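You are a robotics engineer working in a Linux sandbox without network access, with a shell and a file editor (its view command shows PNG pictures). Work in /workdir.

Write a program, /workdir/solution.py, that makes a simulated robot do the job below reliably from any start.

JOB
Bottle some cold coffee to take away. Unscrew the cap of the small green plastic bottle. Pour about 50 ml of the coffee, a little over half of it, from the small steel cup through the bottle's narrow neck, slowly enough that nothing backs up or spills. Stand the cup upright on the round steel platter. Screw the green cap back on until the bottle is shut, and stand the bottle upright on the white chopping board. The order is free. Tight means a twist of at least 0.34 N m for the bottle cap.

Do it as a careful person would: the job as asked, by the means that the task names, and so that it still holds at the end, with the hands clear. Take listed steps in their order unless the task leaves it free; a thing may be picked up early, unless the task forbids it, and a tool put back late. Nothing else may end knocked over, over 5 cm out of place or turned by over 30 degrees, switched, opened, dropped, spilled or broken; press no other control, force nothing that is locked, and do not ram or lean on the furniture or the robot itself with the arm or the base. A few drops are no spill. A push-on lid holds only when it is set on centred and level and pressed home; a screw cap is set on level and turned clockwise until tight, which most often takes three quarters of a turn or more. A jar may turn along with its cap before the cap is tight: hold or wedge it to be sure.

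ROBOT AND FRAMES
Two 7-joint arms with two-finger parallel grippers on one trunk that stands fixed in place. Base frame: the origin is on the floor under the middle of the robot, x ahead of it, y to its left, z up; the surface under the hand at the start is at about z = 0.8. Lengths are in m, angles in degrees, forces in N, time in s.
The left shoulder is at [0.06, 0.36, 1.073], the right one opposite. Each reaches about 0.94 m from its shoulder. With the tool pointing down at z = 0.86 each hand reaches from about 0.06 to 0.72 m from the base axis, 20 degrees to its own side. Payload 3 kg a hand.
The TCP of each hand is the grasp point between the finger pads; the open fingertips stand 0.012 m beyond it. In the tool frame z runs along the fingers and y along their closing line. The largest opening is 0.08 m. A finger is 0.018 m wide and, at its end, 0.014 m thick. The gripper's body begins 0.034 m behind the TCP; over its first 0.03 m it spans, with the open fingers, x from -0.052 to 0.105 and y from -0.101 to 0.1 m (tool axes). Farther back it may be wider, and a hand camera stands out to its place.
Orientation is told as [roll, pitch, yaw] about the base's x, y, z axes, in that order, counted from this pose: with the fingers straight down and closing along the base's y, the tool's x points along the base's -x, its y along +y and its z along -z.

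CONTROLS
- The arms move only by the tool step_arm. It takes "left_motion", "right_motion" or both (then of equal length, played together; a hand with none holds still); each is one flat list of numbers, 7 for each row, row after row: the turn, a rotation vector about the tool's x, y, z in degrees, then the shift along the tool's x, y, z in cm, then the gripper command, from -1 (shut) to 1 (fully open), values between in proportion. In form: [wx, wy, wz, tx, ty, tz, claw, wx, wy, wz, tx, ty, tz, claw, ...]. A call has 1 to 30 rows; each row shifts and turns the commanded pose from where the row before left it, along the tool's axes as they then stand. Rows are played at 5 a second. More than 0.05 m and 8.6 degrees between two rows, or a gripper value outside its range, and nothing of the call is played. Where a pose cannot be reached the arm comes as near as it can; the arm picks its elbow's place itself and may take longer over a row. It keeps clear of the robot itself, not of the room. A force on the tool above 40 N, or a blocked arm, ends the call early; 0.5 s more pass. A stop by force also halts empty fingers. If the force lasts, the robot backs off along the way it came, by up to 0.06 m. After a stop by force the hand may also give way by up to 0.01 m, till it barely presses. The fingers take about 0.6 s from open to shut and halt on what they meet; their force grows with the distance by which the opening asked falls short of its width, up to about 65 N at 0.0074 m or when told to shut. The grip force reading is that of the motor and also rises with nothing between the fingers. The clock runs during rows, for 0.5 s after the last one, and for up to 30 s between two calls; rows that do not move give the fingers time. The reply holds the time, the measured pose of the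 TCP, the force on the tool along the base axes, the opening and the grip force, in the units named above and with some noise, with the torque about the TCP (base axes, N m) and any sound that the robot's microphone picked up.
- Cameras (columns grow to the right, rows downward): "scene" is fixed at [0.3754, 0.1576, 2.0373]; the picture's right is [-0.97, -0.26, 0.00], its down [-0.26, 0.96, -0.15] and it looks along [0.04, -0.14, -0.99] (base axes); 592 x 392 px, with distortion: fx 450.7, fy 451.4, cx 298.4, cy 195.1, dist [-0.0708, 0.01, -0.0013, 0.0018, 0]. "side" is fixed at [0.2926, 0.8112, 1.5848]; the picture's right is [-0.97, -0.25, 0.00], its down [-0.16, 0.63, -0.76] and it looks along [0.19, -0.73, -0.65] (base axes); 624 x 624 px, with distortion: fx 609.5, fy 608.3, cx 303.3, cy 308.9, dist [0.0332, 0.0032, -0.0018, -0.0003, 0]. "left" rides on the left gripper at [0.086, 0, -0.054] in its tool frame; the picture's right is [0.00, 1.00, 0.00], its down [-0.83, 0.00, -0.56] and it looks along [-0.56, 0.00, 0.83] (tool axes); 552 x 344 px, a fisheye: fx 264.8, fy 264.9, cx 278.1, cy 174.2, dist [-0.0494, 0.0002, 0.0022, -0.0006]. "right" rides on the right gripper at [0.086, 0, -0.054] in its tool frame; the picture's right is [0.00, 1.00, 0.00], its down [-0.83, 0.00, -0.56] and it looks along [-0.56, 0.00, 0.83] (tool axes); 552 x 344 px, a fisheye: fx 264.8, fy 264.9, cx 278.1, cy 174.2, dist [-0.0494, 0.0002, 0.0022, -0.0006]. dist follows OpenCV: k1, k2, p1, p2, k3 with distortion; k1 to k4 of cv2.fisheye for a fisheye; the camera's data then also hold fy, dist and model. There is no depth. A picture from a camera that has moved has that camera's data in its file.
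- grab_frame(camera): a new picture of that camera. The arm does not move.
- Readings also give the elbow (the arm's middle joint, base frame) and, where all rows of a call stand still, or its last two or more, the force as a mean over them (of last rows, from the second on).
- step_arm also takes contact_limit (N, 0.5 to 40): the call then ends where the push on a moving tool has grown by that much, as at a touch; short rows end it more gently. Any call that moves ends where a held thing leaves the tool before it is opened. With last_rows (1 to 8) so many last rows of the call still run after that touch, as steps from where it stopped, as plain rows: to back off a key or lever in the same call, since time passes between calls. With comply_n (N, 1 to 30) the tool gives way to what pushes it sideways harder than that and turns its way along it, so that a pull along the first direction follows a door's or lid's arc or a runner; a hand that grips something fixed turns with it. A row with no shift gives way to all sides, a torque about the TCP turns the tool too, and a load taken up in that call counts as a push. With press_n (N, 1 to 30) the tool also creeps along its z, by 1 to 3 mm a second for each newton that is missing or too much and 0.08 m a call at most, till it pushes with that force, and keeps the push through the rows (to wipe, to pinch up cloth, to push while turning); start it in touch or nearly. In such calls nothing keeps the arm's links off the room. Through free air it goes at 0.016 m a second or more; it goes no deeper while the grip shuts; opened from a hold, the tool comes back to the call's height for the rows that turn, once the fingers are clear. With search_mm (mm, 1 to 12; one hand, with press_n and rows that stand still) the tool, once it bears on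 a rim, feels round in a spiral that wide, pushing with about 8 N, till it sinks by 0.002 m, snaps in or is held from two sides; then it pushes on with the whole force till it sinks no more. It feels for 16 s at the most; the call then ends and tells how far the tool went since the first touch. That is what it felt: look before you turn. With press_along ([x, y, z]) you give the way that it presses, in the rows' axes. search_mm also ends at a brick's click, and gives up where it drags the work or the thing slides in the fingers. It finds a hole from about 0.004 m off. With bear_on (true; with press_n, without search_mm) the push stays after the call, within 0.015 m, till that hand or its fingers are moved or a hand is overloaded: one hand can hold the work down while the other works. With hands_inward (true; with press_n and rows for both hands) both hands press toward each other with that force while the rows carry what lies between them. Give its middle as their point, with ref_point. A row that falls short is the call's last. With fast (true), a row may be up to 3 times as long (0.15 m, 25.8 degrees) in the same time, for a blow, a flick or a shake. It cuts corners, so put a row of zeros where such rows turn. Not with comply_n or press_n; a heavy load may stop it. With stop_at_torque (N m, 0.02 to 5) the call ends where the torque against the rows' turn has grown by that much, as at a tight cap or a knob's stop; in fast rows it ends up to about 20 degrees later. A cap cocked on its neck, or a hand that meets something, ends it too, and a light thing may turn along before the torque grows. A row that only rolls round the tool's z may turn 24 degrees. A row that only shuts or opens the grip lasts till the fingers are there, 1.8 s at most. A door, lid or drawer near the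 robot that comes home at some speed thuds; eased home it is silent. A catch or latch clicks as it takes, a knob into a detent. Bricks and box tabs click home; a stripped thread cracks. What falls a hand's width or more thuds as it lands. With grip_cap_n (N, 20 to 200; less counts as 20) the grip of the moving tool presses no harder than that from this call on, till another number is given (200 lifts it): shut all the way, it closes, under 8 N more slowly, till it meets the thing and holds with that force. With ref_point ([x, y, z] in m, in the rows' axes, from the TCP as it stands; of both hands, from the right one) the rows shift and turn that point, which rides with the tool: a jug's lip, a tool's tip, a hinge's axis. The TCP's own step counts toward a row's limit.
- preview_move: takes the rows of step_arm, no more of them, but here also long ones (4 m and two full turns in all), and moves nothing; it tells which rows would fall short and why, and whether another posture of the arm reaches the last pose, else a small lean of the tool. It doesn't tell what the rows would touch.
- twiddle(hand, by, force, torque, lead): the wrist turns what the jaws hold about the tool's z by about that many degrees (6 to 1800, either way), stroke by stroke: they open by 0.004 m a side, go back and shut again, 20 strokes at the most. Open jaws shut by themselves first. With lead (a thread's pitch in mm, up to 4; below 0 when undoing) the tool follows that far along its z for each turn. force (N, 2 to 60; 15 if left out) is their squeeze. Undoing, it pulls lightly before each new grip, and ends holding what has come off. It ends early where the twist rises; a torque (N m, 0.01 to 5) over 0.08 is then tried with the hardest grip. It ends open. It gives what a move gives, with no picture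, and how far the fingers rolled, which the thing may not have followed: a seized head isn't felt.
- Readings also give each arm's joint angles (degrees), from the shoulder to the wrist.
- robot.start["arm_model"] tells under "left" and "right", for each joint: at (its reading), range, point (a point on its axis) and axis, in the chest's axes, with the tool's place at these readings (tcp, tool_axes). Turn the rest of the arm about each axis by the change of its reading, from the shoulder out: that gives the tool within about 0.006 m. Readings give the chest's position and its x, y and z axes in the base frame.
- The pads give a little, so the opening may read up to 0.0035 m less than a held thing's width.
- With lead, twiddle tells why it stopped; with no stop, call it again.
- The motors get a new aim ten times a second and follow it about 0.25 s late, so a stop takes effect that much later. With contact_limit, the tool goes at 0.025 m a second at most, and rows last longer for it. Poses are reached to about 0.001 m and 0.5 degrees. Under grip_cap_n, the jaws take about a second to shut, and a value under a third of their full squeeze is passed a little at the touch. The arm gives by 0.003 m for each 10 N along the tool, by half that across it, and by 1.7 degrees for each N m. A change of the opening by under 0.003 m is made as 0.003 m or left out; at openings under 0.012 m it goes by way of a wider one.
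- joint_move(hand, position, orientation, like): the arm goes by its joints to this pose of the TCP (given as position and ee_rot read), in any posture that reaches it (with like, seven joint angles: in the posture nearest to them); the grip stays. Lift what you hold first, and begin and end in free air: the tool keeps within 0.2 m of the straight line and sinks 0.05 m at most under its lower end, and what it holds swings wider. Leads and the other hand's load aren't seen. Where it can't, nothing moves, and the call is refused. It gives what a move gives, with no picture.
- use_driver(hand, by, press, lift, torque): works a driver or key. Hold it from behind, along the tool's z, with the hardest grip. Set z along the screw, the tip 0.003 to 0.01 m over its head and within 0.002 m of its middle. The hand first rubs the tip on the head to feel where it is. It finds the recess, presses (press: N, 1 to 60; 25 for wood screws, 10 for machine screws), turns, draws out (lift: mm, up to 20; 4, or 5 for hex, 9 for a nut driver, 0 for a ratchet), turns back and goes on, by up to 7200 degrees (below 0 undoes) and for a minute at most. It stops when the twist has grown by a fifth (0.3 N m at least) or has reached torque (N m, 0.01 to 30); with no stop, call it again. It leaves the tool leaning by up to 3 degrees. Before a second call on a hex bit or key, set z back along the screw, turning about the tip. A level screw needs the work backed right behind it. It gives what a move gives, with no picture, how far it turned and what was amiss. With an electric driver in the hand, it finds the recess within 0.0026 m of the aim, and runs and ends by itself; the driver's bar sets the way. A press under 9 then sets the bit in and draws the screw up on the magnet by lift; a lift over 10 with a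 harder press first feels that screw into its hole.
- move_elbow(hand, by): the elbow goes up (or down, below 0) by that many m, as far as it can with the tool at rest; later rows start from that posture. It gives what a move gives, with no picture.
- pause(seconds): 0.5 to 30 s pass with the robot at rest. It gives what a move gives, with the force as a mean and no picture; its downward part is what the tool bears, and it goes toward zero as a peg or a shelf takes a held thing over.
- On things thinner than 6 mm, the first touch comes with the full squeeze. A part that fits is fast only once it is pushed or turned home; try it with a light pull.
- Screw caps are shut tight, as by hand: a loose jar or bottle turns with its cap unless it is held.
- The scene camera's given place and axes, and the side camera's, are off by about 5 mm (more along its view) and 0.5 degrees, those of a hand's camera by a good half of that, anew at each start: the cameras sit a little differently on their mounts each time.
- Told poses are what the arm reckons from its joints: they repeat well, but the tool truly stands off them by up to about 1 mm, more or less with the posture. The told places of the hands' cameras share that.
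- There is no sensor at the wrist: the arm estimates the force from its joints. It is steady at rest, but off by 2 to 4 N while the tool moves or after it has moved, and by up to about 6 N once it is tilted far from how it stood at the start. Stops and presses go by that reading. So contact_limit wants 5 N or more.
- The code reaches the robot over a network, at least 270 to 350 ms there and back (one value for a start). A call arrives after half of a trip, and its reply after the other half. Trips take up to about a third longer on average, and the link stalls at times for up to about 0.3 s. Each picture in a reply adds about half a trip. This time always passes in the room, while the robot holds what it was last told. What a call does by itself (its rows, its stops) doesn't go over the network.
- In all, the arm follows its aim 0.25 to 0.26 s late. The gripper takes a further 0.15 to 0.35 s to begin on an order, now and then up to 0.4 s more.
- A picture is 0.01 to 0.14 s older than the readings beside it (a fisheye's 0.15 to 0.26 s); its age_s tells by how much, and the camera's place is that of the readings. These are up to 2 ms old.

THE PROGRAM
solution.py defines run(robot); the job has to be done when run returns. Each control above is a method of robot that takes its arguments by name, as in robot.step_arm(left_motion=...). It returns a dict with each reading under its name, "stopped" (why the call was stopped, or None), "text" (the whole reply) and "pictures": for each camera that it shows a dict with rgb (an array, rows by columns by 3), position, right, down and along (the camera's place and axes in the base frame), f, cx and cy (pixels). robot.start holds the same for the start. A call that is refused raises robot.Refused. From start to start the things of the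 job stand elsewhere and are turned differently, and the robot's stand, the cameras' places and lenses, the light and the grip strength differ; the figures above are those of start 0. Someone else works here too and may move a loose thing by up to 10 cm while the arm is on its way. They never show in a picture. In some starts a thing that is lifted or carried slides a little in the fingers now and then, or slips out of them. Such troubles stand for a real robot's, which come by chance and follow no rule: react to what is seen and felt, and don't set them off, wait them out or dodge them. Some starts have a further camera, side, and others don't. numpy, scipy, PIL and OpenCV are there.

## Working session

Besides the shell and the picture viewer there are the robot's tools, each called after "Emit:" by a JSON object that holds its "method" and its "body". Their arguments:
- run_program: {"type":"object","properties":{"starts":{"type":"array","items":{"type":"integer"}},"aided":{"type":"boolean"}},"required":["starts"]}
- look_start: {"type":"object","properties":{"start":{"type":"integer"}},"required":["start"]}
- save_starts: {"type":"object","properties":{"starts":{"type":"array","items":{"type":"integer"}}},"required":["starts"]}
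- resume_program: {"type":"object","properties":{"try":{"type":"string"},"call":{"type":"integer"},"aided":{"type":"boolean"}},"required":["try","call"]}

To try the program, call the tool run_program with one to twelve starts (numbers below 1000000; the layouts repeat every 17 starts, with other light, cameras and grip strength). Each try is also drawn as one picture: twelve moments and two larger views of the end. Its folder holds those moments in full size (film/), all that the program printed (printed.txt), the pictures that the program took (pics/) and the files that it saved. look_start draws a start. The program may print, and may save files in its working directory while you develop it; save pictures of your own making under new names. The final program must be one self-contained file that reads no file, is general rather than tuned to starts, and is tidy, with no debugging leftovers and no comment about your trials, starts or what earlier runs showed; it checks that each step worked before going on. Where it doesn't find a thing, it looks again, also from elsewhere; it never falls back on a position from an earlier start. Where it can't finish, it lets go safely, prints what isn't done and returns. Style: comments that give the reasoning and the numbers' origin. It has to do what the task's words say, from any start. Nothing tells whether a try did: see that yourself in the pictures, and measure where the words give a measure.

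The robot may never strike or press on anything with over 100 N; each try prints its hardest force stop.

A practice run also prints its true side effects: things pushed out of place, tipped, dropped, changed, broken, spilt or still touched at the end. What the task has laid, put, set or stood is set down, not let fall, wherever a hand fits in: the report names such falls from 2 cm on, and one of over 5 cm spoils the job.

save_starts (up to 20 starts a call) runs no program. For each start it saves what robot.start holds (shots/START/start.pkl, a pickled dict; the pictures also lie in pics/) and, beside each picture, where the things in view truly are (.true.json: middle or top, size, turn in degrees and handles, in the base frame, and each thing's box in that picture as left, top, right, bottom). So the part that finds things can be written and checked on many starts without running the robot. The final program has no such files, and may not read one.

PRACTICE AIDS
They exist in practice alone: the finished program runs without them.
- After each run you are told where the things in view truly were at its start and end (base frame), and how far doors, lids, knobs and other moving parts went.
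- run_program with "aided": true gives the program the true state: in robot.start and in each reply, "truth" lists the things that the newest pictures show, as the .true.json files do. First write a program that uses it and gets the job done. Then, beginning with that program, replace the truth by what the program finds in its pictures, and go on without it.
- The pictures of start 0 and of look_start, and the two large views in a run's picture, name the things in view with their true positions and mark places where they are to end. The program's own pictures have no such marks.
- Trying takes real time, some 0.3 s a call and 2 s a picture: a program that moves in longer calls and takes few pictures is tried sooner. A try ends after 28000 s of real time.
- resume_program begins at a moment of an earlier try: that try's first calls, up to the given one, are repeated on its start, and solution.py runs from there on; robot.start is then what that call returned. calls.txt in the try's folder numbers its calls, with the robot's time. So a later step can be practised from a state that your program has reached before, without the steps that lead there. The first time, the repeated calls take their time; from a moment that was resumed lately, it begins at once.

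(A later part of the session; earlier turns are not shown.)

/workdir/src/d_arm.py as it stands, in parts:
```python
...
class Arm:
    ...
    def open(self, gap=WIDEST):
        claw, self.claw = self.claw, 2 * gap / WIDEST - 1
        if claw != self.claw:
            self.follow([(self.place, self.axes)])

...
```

```bash
cd /workdir; sed -n 1,560p solution.py
```

```text
"""Bottle cold coffee to take away.

The left hand holds the green bottle while the right unscrews the cap and keeps it.
The left then pours 50 ml from the steel cup and stands the cup on the platter. It
holds the bottle again while the right screws the cap on; the right carries the shut
bottle to the chopping board.

All is measured with the hand cameras, by fitting known shapes to edges in their
pictures. They see a thing together with the fingers, and the cup's lip together with
the bottle's mouth, so that their own errors mostly cancel. Things are looked at again
as a hand comes up to them and while they are held, since they may be moved or slide.

Lengths are in m and angles in degrees, in the base frame unless said otherwise.
"""
from collections import namedtuple

import cv2
import numpy as np
from scipy import ndimage, optimize
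from scipy.spatial.transform import Rotation

# ---------------------------------------------------------------- shapes (m)
# The counter's height and the hand's measures are those of the robot's
# description. The things' shapes are measured in close hand-camera pictures.
COUNTER = 0.8
# Round things are given as (radius, height) from the foot up.
BODY = [(0, 0), (0.025, 0), (0.028, 0.008), (0.0325, 0.05), (0.031, 0.095),
        (0.021, 0.118), (0.0107, 0.127)]
BOTTLE_RADIUS = 0.0325
NECK_RADIUS, BORE_RADIUS, BORE_LENGTH, MOUTH = 0.0107, 0.0092, 0.018, 0.143
CAP_RADIUS, CAP_HEIGHT, CAP_SEAT = 0.0145, 0.0165, 0.130
CAP = [(0, 0), (CAP_RADIUS, 0), (CAP_RADIUS, CAP_HEIGHT - 0.001),
       (CAP_RADIUS - 0.001, CAP_HEIGHT), (0, CAP_HEIGHT)]
OPEN_BOTTLE = BODY + [(NECK_RADIUS, MOUTH), (0, MOUTH)]
SHUT_BOTTLE = BODY + [(NECK_RADIUS, CAP_SEAT)] + [(r, CAP_SEAT + z) for r, z in CAP[1:]]
CUP_HEIGHT = 0.075
CUP_RADIUS, CUP_RIM, CUP_FOOT = 0.029, 0.0281, 0.025     # radii: the bead, its crest, the foot
CUP_BORE, CUP_TAPER, CUP_DEPTH = 0.0272, 0.04, 0.073     # inside: top radius, slope, depth
CUP_GAUGE = 1.06                                         # measured over reckoned volume
PLATTER_FLOOR = COUNTER + 0.004
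PLATTER_BANDS = [(0.068, 0.082, COUNTER + 0.006), (0.084, 0.1, COUNTER + 0.016),
                 (0.102, 0.12, COUNTER + 0.022)]         # radius from, to; height
BOARD_HALF, BOARD_TOP = np.array([0.13, 0.2]), COUNTER + 0.014
POT_RADIUS = 0.038
POT = [(0, 0), (0.036, 0), (POT_RADIUS, 0.12), (0.033, 0.15), (0, 0.156)]

UP = np.array([0.0, 0.0, 1.0])
FINGERS_DOWN = np.diag([-1.0, 1.0, -1.0])
# A finger's side view: (outward from its pad, along the tool).
FINGER = [(-0.001, 0.014), (0.016, 0.014), (0.03, -0.02), (0.03, -0.04), (0.004, -0.04)]
PALM = np.array([-0.032, 0.0, -0.034])    # the body's edge that is away from the camera
CAMERA_PLACE = np.array([0.086, 0.0, -0.054])
CAMERA_BOX = np.mgrid[0.06:0.11:2j, -0.024:0.024:2j, -0.085:-0.035:2j].reshape(3, -1).T
CAMERA_AXES = np.array([[0, 1, 0], [-0.827, 0, -0.562], [-0.562, 0, 0.827]]).T


# ------------------------------------------------------------------ geometry
def unit(v):
    return v / (np.linalg.norm(v, axis=-1, keepdims=True) + 1e-12)


def turn(vector):
    """The rotation matrix of a rotation vector in degrees."""
    return cv2.Rodrigues(np.radians(np.asarray(vector, float)))[0]


def turn_vector(matrix):
    return Rotation.from_matrix(matrix).as_rotvec(degrees=True)


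def level(heading):
    """Level unit vectors at these headings (degrees from x toward y)."""
    h = np.radians(heading)
    return np.stack([np.cos(h), np.sin(h), 0 * h], -1)


def heading_of(v):
    return np.degrees(np.arctan2(v[1], v[0]))


def apart(a, b):
    """The distance of two places as seen from above."""
    return np.linalg.norm(np.asarray(a)[..., :2] - np.asarray(b)[..., :2], axis=-1)


def at_height(place, z):
    return np.array([place[0], place[1], z])


def sideways(heading, dip):
    """Tool axes: fingers toward heading and dip degrees down, camera on top."""
    ahead, d = level(heading), np.radians(dip)
    z = np.cos(d) * ahead - np.sin(d) * UP
    x = np.sin(d) * ahead + np.cos(d) * UP
    return np.column_stack([x, np.cross(z, x), z])


def downward(yaw, pitch=0.0):
    """Tool axes: fingers down, the camera looking toward the heading yaw."""
    return turn([0, 0, yaw]) @ turn([0, pitch, 0]) @ FINGERS_DOWN


# ------------------------------------------------------------------ pictures
def sample(image, uv):
    return ndimage.map_coordinates(image, [uv[..., 1], uv[..., 0]], order=1, mode="nearest")


def without_cast(rgb):
    """The picture with its colour cast taken out: most of what is dull here is grey."""
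    shares = (rgb / (rgb.mean(2, keepdims=True) + 1e-3))[rgb.mean(2) > 25]
    return np.minimum(rgb / np.median(shares[np.ptp(shares, axis=1) < 0.7], axis=0), 255)


class View:
    """A hand camera's fisheye picture with the pose that it was taken from."""

    def __init__(self, picture, tool_place, tool_axes, gap, mount):
        self.rgb = without_cast(cv2.GaussianBlur(np.float32(picture["rgb"]), (0, 0), 0.7))
        self.grey = self.rgb.mean(2)
        # Steps in the logarithm don't depend on the exposure; 20 keeps dark grain down.
        self.light = np.log(self.grey + 20)
        # These weights make grey, bread and cheese all read near nought.
        self.green = self.rgb @ np.float32([-0.7, 1.0, -0.3])
        # Over its brightness, the plastic's green reads 0.45 or more, other things' under 0.35.
        self.plastic = np.float32(self.green > 0.36 * (self.grey + 20))
        self.focal = np.array([picture["f"], picture["fy"]])
        self.centre = np.array([picture["cx"], picture["cy"]])
        self.lens = np.r_[np.asarray(picture["dist"])[::-1], 1.0]
        self.tool_place, self.tool_axes, self.gap = tool_place, tool_axes, gap
        self.place = tool_place + tool_axes @ mount
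        self.axes = tool_axes @ CAMERA_AXES
        # The hand's body fills the picture's lowest seventh; then come the fingers.
        self.hidden = np.zeros(self.grey.shape, np.float32)
        self.hidden[len(self.rgb) * 6 // 7:] = 1
        for side in (-1, 1):
            self.cover(self.from_tool([[x, side * (gap / 2 + y), z] for x in (-0.012, 0.012)
                                       for y, z in FINGER]))

    def cover(self, points):
        """Mark what lies behind the thing with these corners as unseen."""
        hull = cv2.convexHull(self.project(points).round().astype(np.int32))
        cv2.fillConvexPoly(self.hidden, hull, 1)

    def project(self, points):
        q = (points - self.place) @ self.axes
        angle = np.arctan2(np.hypot(q[..., 0], q[..., 1]), q[..., 2])
        radius = angle * np.polyval(self.lens, np.minimum(angle, 1.6) ** 2)
        return unit(q[..., :2]) * radius[..., None] * self.focal + self.centre

    def from_tool(self, points):
        return self.tool_place + np.asarray(points) @ self.tool_axes.T

    def within(self, uv):
        """Which pixels lie in the picture and in the lens's lit circle."""
        rows, columns = self.grey.shape
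        return ((uv[..., 0] > 1) & (uv[..., 0] < columns - 2) & (uv[..., 1] > 1)
                & (uv[..., 1] < rows - 2)
                & (np.linalg.norm(uv - self.centre, axis=-1) < 0.485 * columns))

    def shows(self, uv):
        return self.within(uv) & (sample(self.hidden, uv) == 0)

    def read(self, image, points, unseen):
        """The image's values at points of the room; unseen where they don't show."""
        uv = self.project(points)
        return np.where(self.shows(uv), sample(image, uv), unseen)

    def normals(self, points, along, outward):
        """The pixels of points on an edge, and the edge's outward normals there."""
        uv = self.project(points)
        t = self.project(points + 1e-4 * along) - uv
        n = unit(np.stack([-t[..., 1], t[..., 0]], -1))
        side = (n * (self.project(points + 1e-4 * outward) - uv)).sum(-1, keepdims=True)
        return uv, np.where(side < 0, -n, n)


def falling(image, half=0.8):
    """Edge response: by how much the image falls along the normal."""
    return lambda uv, n: sample(image, uv - half * n) - sample(image, uv + half * n)


def ridge(image, half):
    """Line response: by how much the image stands above both its sides."""
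    return lambda uv, n: sample(image, uv) - np.maximum(sample(image, uv - half * n),
                                                        sample(image, uv + half * n))


def snap(view, points, along, outward, response, reach, least):
    """Seek the edge within reach pixels of each model point.

    Returns the edge pixels, their normals and which of them are clear."""
    uv, n = view.normals(points, along, outward)
    offsets = np.arange(-reach, reach + 0.01, 0.25)
    r = response(uv[:, None] + offsets[:, None] * n[:, None], n[:, None])
    peak, best = r.max(1), offsets[r.argmax(1)]
    weight = (np.maximum(r - 0.7 * peak[:, None], 1e-9)
              * (abs(offsets - best[:, None]) < 1.6))
    found = uv + n * (weight @ offsets / weight.sum(1))[:, None]
    return found, n, (peak > least) & (abs(best) < reach - 0.1) & view.within(found)


def fit_edges(edges, guess, spread, reaches):
    """Fit a model's numbers to the edges in pictures, coarse to fine.

    edges(x, reach) yields (view, points as a function of x, snap's result).
    spread is how far each number may plausibly be from its guess. Returns the
    numbers and, for each edge, the share of it that was seen where it belongs."""
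    guess, spread = np.asarray(guess, float), np.asarray(spread, float)
    x = guess

    def misses(y, seen):
        return [((view.project(points(y)) - uv) * n).sum(1) * clear
                for view, points, (uv, n, clear) in seen]

    for reach in reaches:
        seen = list(edges(x, reach))
        for _ in range(3):
            # Cauchy weights; neighbouring points share their errors, hence 0.5.
            weight = 0.5 / np.sqrt(1 + (np.concatenate(misses(x, seen)) / (0.3 * reach)) ** 2)
            x = guess + spread * optimize.least_squares(
                lambda u: np.r_[weight * np.concatenate(misses(guess + spread * u, seen)), 0.4 * u],
                (x - guess) / spread, method="lm", max_nfev=40).x
    return x, [float(np.mean(found[2] & (abs(m) < 1.2))) if len(m) else 0.0
               for m, (_, _, found) in zip(misses(x, seen), seen)]


def outline(profile, eye):
    """Points, tangents and normals on a round thing's outline as seen from eye,
    in the thing's own axes: lines along its walls and arcs on its creases."""
    profile = np.asarray(profile, float)
    sides = np.diff(profile, axis=0)
    faces = unit(sides[:, ::-1] * [1, -1])
    reach, bearing = np.hypot(eye[0], eye[1]) + 1e-9, heading_of(eye)
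    parts = []
    for start, side, (n_r, n_z) in zip(profile, sides, faces):
        if abs(n_r) < 1e-3:
            continue
        cosine = (start[0] + n_z / n_r * (start[1] - eye[2])) / reach
        if abs(cosine) < 1:
            count = int(np.linalg.norm(side) / 0.002) + 1
            r, z = (start + np.outer((np.arange(count) + 0.5) / count, side)).T
            for out in level(bearing + np.degrees(np.arccos(cosine)) * np.array([-1, 1])):
                parts.append([np.outer(r, out) + np.outer(z, UP),
                              np.tile(unit(side[0] * out + side[1] * UP), (count, 1)),
                              np.tile(n_r * out + n_z * UP, (count, 1))])
    for (r, z), below, above in zip(profile[1:-1], faces, faces[1:]):
        if below[0] * above[1] <= below[1] * above[0]:
            continue
        out = level(np.arange(0, 360, np.degrees(0.002 / r)))
        ring = r * out + z * UP
        a, b = below[0] * out + below[1] * UP, above[0] * out + above[1] * UP
        rim = (a * (eye - ring)).sum(1) * (b * (eye - ring)).sum(1) < 0
        parts.append([ring[rim], np.cross(UP, out)[rim], unit(a + b)[rim]])
    points, along, outward = (np.vstack(part) for part in zip(*parts))
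    # Where a line of sight just outside still meets the thing, there is no outline.
    r, z = profile.T
    sight = (points + 0.0005 * outward)[:, None] + np.linspace(-1, 1, 61)[:, None] * (
        z[-1] * unit(points - eye)[:, None])
    free = (apart(sight, UP) >= np.interp(sight[..., 2], z, r)).all(1)
    return points[free], along[free], outward[free]


def find_mount(view):
    """Where the camera truly sits on the hand, from the open fingers in its picture.

    Each black pad meets its pale finger in two straight edges that no background
    can spoil. The camera's small turn is left in: it counts for nothing at the
    fingers, where it matters most. Returns None if the edges don't show."""
    points, along, inward = [], [], []
    z, x = np.linspace(-0.004, 0.009, 14), np.linspace(-0.007, 0.006, 14)
    for side in (-1, 1):
        points += [np.c_[0 * z + 0.009, side * (view.gap / 2 + 0.00928 - 0.044 * z), z],
                   np.c_[x, 0 * x + side * (view.gap / 2 + 0.00828), 0 * x - 0.00612]]
        along += [[0, 0, 1]] * 14 + [[1, 0, 0]] * 14
        inward += [[0, -side, 0]] * 28
    axes = view.tool_axes
    points, along, inward = view.from_tool(np.vstack(points)), along @ axes.T, inward @ axes.T
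    # The mount is off by about 3 mm; search over three times that.
    shifts = np.mgrid[-14:15, -14:15, -14:15].reshape(3, -1).T * 0.00075
    n = view.normals(points[::2], along[::2], inward[::2])[1]
    contrast = falling(view.light, 1.5)(
        view.project(points[::2] - (shifts @ axes.T)[:, None]), n)

    def placed(shift):
        return points - axes @ shift

    def edges(shift, reach):
        yield view, placed, snap(view, placed(shift), along, inward, falling(view.grey), reach, 4)

    shift, (share,) = fit_edges(edges, shifts[np.minimum(contrast, 0.6).mean(1).argmax()],
                                [0.003] * 3, (3, 3))
    return axes.T @ (view.place - view.tool_place) + shift if share > 0.8 else None


def fit_green(view, profile, pose, guess, spread):
    """Fit a round green thing's outline. pose(x) gives its foot and its axes.
    Returns x and the share seen of the outline, hidden parts left aside."""
    def edges(x, reach):
        foot, axes = pose(x)
        parts = outline(profile, (view.place - foot) @ axes)
        uv = view.project(foot + parts[0] @ axes.T)
        # One point in 4 pixels, so that foreshortened stretches count for no more.
        kept = np.unique((uv / 4).round(), axis=0, return_index=True)[1]
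        points, along, outward = (part[kept[view.shows(uv[kept])]] for part in parts)

        def placed(y):
            foot, axes = pose(y)
            return foot + points @ axes.T

        yield view, placed, snap(view, placed(x), along @ axes.T, outward @ axes.T,
                                 falling(view.green), reach, 5)

    # The guess may be 12 mm off.
    distance = np.linalg.norm(pose(np.asarray(guess))[0] + profile[-1][1] / 2 * UP - view.place)
    reach = max(0.012 * view.focal[0] / distance, 10)
    x, (share,) = fit_edges(edges, guess, spread, (reach, reach / 2, 5, 3, 3))
    return x, share


def upright(place):
    return place, np.eye(3)


def solid(profile, scale=1.0):
    """Points all round a round thing, its radii scaled."""
    return np.vstack([scale * r * level(np.arange(0, 360, 30)) + z * UP for r, z in profile])

RING = level(np.arange(0.0, 360.0, 4.0))


class Cup:
    """The cup by its rim's middle and its axes (z up its axis), and the height of
    the coffee's level surface above that middle."""

    def __init__(self, rim, axes, surface):
        self.rim, self.axes, self.surface = rim, axes, surface
        self.axis = axes[:, 2]
        self.out = RING @ axes.T

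    @property
    def tilt(self):
        return np.degrees(np.arccos(min(self.axis[2], 1.0)))

    def bead(self, radius=CUP_RIM):
        return self.rim + radius * self.out

    def shore(self):
        """The line in which the coffee meets the wall."""
        rise = self.out[:, 2:]
        depth = (CUP_BORE * rise - self.surface) / (CUP_TAPER * rise + self.axis[2])
        return self.rim + (CUP_BORE - CUP_TAPER * depth) * self.out - depth * self.axis

    def shore_seen(self, eye):
        """Which points of the shore lie on the wall and show through the opening,
        and there the shore's tangents and the way toward the coffee."""
        shore = self.shore()
        depth = (self.rim - shore) @ self.axis
        sight = eye - shore
        through = shore + sight * (depth / (sight @ self.axis))[:, None] - self.rim
        seen = ((depth > 0.002) & (depth < CUP_DEPTH - 0.004)
                & (np.linalg.norm(through, axis=1) < CUP_BORE - 0.001))
        along = unit(np.roll(shore, -1, 0) - np.roll(shore, 1, 0))[seen]
        return seen, along, np.cross(UP, along)

    def volume(self):
        """The coffee in ml, summed over slices across the axis."""
        depth = (np.arange(300) + 0.5) * CUP_DEPTH / 300
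        radius = CUP_BORE - CUP_TAPER * depth
        lean = max(np.hypot(self.axis[0], self.axis[1]), 0.01)
        chord = np.clip((self.surface + depth * self.axis[2]) / (lean * radius), -1, 1)
        area = radius ** 2 * (np.arccos(-chord) + chord * np.sqrt(1 - chord ** 2))
        return 1e6 * CUP_GAUGE * CUP_DEPTH * area.mean()


def bead_response(view, rim):
    # The bead is 1.7 mm wide; its sides are sampled just clear of it.
    return ridge(view.grey, max(1.8, 0.0014 * view.focal[0] / np.linalg.norm(view.place - rim)))


def best_rim(view, rims):
    """That one of many places for an upright cup's rim where its bright bead shows best."""
    out = RING[::2]
    n = view.normals(rims.mean(0) + CUP_RIM * out, np.cross(UP, out), out)[1]
    bead = bead_response(view, rims.mean(0))(view.project(rims[:, None] + CUP_RIM * out), n)
    return rims[np.clip(bead, -5, 20).mean(1).argmax()]


def shore_contrast(view, cup):
    """How well this cup's shore parts light steel from dark coffee in the view."""
    seen, along, inward = cup.shore_seen(view.place)
    if seen.sum() < 12:
        return 0.0
    half = max(1.5, 0.001 * view.focal[0] / np.linalg.norm(view.place - cup.rim))
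    return falling(view.light, half)(*view.normals(cup.shore()[seen], along, inward)).mean()


def shore_edge(view, cup_of, x, reach):
    """The coffee's shore as an edge for fit_edges; cup_of(x) gives the cup."""
    cup = cup_of(x)
    seen, along, inward = cup.shore_seen(view.place)
    return view, lambda y: cup_of(y).shore()[seen], snap(
        view, cup.shore()[seen], along, inward, falling(view.grey), reach, 5)


def fit_standing_cup(view, rim):
    """Fit the rim, then the coffee's shore too. Returns the rim's middle, or None."""
    def cup_of(x):
        return Cup(*upright(x[:3]), x[3])

    def rim_edge(x, reach):
        yield view, lambda y: cup_of(y).bead(), snap(
            view, cup_of(x).bead(), np.cross(UP, RING), RING, bead_response(view, rim), reach, 3)

    def both_edges(x, reach):
        yield from rim_edge(x, reach)
        yield shore_edge(view, cup_of, x, reach)

    spread = [0.003, 0.003, 0.0005, 0.003]
    x, _ = fit_edges(rim_edge, np.r_[rim, 0.0], spread, (8, 4, 3))
    x = max((np.r_[x[:3], surface] for surface in np.arange(-0.068, -0.004, 0.0005)),
            key=lambda y: shore_contrast(view, cup_of(y)))
    x, shares = fit_edges(both_edges, x, spread, (3, 3))
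    # Against the steel counter only part of the bead stands out.
    return x[:3] if shares[0] > 0.25 and shares[1] > 0.6 else None


def fit_held_cup(view, rim, dip):
    """The held cup, and its rim and dip anew, or None. rim is in the tool's frame; dip is
    that of the fingers when the cup is upright. The cup can have slid along the pads and
    swung about their closing line; sideways it leans by a degree at most."""
    def cup_of(x):
        *place, dip, surface, lean = x
        axes = view.tool_axes @ sideways(0, dip).T @ turn([lean, 0, 0])
        return Cup(view.from_tool(place), axes, surface)

    def bead_sides(cup, half):
        """The bead is lighter than the inside; the background may be lighter or darker."""
        along, darker = np.cross(cup.axis, cup.out), falling(view.light, half)
        return [(CUP_BORE, along, -cup.out, darker),
                (CUP_RADIUS, along, cup.out, lambda uv, n: abs(darker(uv, n)))]

    def rim_edges(x, reach):
        for radius, along, out, response in bead_sides(cup_of(x), 0.8):
            yield view, lambda y, radius=radius: cup_of(y).bead(radius), snap(
                view, cup_of(x).bead(radius), along, out, response, reach, 0.03)

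    def all_edges(x, reach):
        yield from rim_edges(x, min(reach, 3))
        yield shore_edge(view, cup_of, x, reach)

    def best_slide(step):
        cup, contrast = cup_of(np.r_[rim, dip, 0, 0]), 0
        slides = step * np.mgrid[-10:11, 0:1, -10:11].reshape(3, -1).T
        for radius, along, out, response in bead_sides(cup, 2.0):
            uv = view.project(cup.bead(radius) + (slides @ view.tool_axes.T)[:, None])
            n = view.normals(cup.bead(radius), along, out)[1]
            contrast += np.minimum(response(uv, n), 0.2).mean(1)
        return slides[contrast.argmax()]

    # The wider searches run only if the cup isn't plainly where it was.
    fits, spread = [], [0.003, 0.001, 0.003]
    for step, swing in ((0, 0), (0.001, 6), (0.0005, 2), (0.002, 18)):
        # The rim alone tells the dip badly; where the coffee shows under it tells it well.
        x, _ = fit_edges(rim_edges, np.r_[rim + best_slide(step), dip, 0, 0],
                         spread + [0.1, 0.003, 0.1], (3, 2.5))
        x = max((np.r_[x[:3], dip + by, surface, 0] for by in range(-swing, swing + 1, 2)
                 for surface in np.arange(-0.068, -0.004, 0.0015)),
                key=lambda y: shore_contrast(view, cup_of(y)))
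        fits.append(fit_edges(all_edges, x, spread + [3, 0.003, 1], (6, 3, 2, 2)))
        x, (inner, outer, shore) = max(fits, key=lambda fit: sum(fit[1]))
        in_place = not step and np.linalg.norm(x[:3] - rim) < 0.0005
        rim, dip = x[:3], x[3]
        if inner + outer > (1.1 if in_place else 1.6) and shore > 0.8:
            break
    return (cup_of(x), (rim, dip)) if inner + outer > 0.8 and shore > 0.5 else None


# ------------------------------------------------------------------- finding
# The part of the counter that the hands reach, as a map.
CELL = 0.004
MAP = np.moveaxis(np.mgrid[0.14:0.8:CELL, -0.9:0.96:CELL, 0:1][..., 0], 0, -1)
SPOTS = MAP.reshape(-1, 3)
SHOVE = 0.125    # someone may move a thing by 0.1 m; the rest allows for error


def within_shove(last_seen):
    """The spots that a thing may be at; all, if it hasn't been seen yet."""
    return np.full(len(SPOTS), True) if last_seen is None else apart(SPOTS, last_seen) < SHOVE


def find_green(view, profile, floor, last_seen=None):
    """The foot of a green thing of this shape that stands at the height floor, or None."""
    height = profile[-1][1]
    spots = SPOTS[within_shove(last_seen)] + floor * UP
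    core = spots[:, None] + np.outer([0.5, 0.85], height * UP)
    on_plastic = view.read(view.plastic, core, 0) == 1
    if not on_plastic.any():
        return None
    green = np.clip(view.green / np.median(view.read(view.green, core[on_plastic], 0)), 0, 1)
    spots = spots[on_plastic.any(1)]
    inside = solid([(r, np.clip(z, 0.003, height - 0.003)) for r, z in profile[1:-1]], 0.85)
    filled = view.read(green, spots[:, None] + inside, 0.55).mean(1)
    if last_seen is not None:
        filled += 0.1 * (apart(spots, last_seen) < CELL)    # most likely it hasn't moved
    for _ in range(5):
        if filled.max() < 0.55:
            break
        spot = spots[filled.argmax()]
        foot, share = fit_green(view, profile, upright, spot, [0.01, 0.01, 0.0005])
        # Even in a hand, over half of a true outline is clear; of a false one, a third.
        if share > 0.45 and view.shows(view.project(foot + inside)).mean() > 0.4:
            return foot
        filled[apart(spots, spot) < 0.02] = 0
    return None


def find_loose_cap(view, bottle, lost_at):
    """The place of the nearest patch of green that has the cap's size, or None."""
    patches, count = ndimage.label(view.read(view.plastic, MAP + (BOARD_TOP + 0.005) * UP, 0) > 0.5)
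    patches = [MAP[patches == number + 1] for number in range(count)]
    # From above the cap covers 30 to 41 cells, and twice that from aslant; the bottle, 200.
    places = [cells.mean(0) for cells in patches
              if 18 < len(cells) < 120 and apart(cells.mean(0), bottle) > 2 * BOTTLE_RADIUS]
    return min(places, key=lambda place: apart(place, lost_at), default=None)


def fit_loose_cap(view, guess):
    """The foot of the loose cap, and whether it lies the right way up."""
    foot, share = fit_green(view, CAP, upright, guess, [0.01, 0.01, 0.0005])
    inner, outer = (view.read(view.light, foot + part * CAP_RADIUS * RING + CAP_HEIGHT * UP, 0)
                    for part in (0.6, 0.9))
    # On its side, half of the outline fits; on its back, the hollow is half as light.
    return foot, share > 0.75 and np.median(outer - inner) < 0.25


def find_cup(view, last_seen=None):
    """The standing cup's foot, or None: a dark pool with light steel all round it."""
    spots = np.repeat(SPOTS[within_shove(last_seen)], 2, axis=0) + (COUNTER + CUP_HEIGHT) * UP
    # Coffee 30 or 50 mm down shows on the near side of the opening.
    sight, depth = view.place - spots, np.resize([0.03, 0.05], (len(spots), 1))
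    lean = depth / 2 * sight * [1, 1, 0] / sight[:, 2:]
    size = CUP_BORE - np.linalg.norm(lean, axis=1)
    likely = (size > 0.004) & (view.read(view.grey, spots + lean, 255) < 70)
    spots, lean, size = spots[likely], lean[likely], size[likely, None, None]
    pool = view.read(view.light, (spots + lean)[:, None] + 0.6 * size * RING[::15], 6)
    around = np.maximum(view.read(view.light, spots[:, None] + CUP_RIM * RING[::9], 0),
                        view.read(view.light, spots[:, None] + 1.2 * CUP_RIM * RING[::9], 0))
    contrast = np.sort(around, 1)[:, :4].mean(1) - pool.mean(1)
    for _ in range(4):
        if not len(spots) or contrast.max() < 0.75:
            break
        spot = spots[contrast.argmax()]
        near = spot + np.mgrid[-12:13, -12:13, 0:1].reshape(3, -1).T * 0.001
        rim = fit_standing_cup(view, best_rim(view, near))
        if rim is not None:
            return rim - CUP_HEIGHT * UP
        contrast[apart(spots, spot) < 0.02] = 0
    return None
```

```bash
cd /workdir; python3 -c "
from PIL import Image
import glob
ds=sorted(glob.glob('runs/068_*'))
for k in range(2):
    m=Image.new('RGB',(1280,400*5))
    for i,d in enumerate(ds[5*k:5*k+5]):
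        m.paste(Image.open(d+'/film.png').crop((0,600,1280,1000)),(0,400*i))
    m.save(f'/tmp/m{k}.png')"
```

```text
(no output)
```

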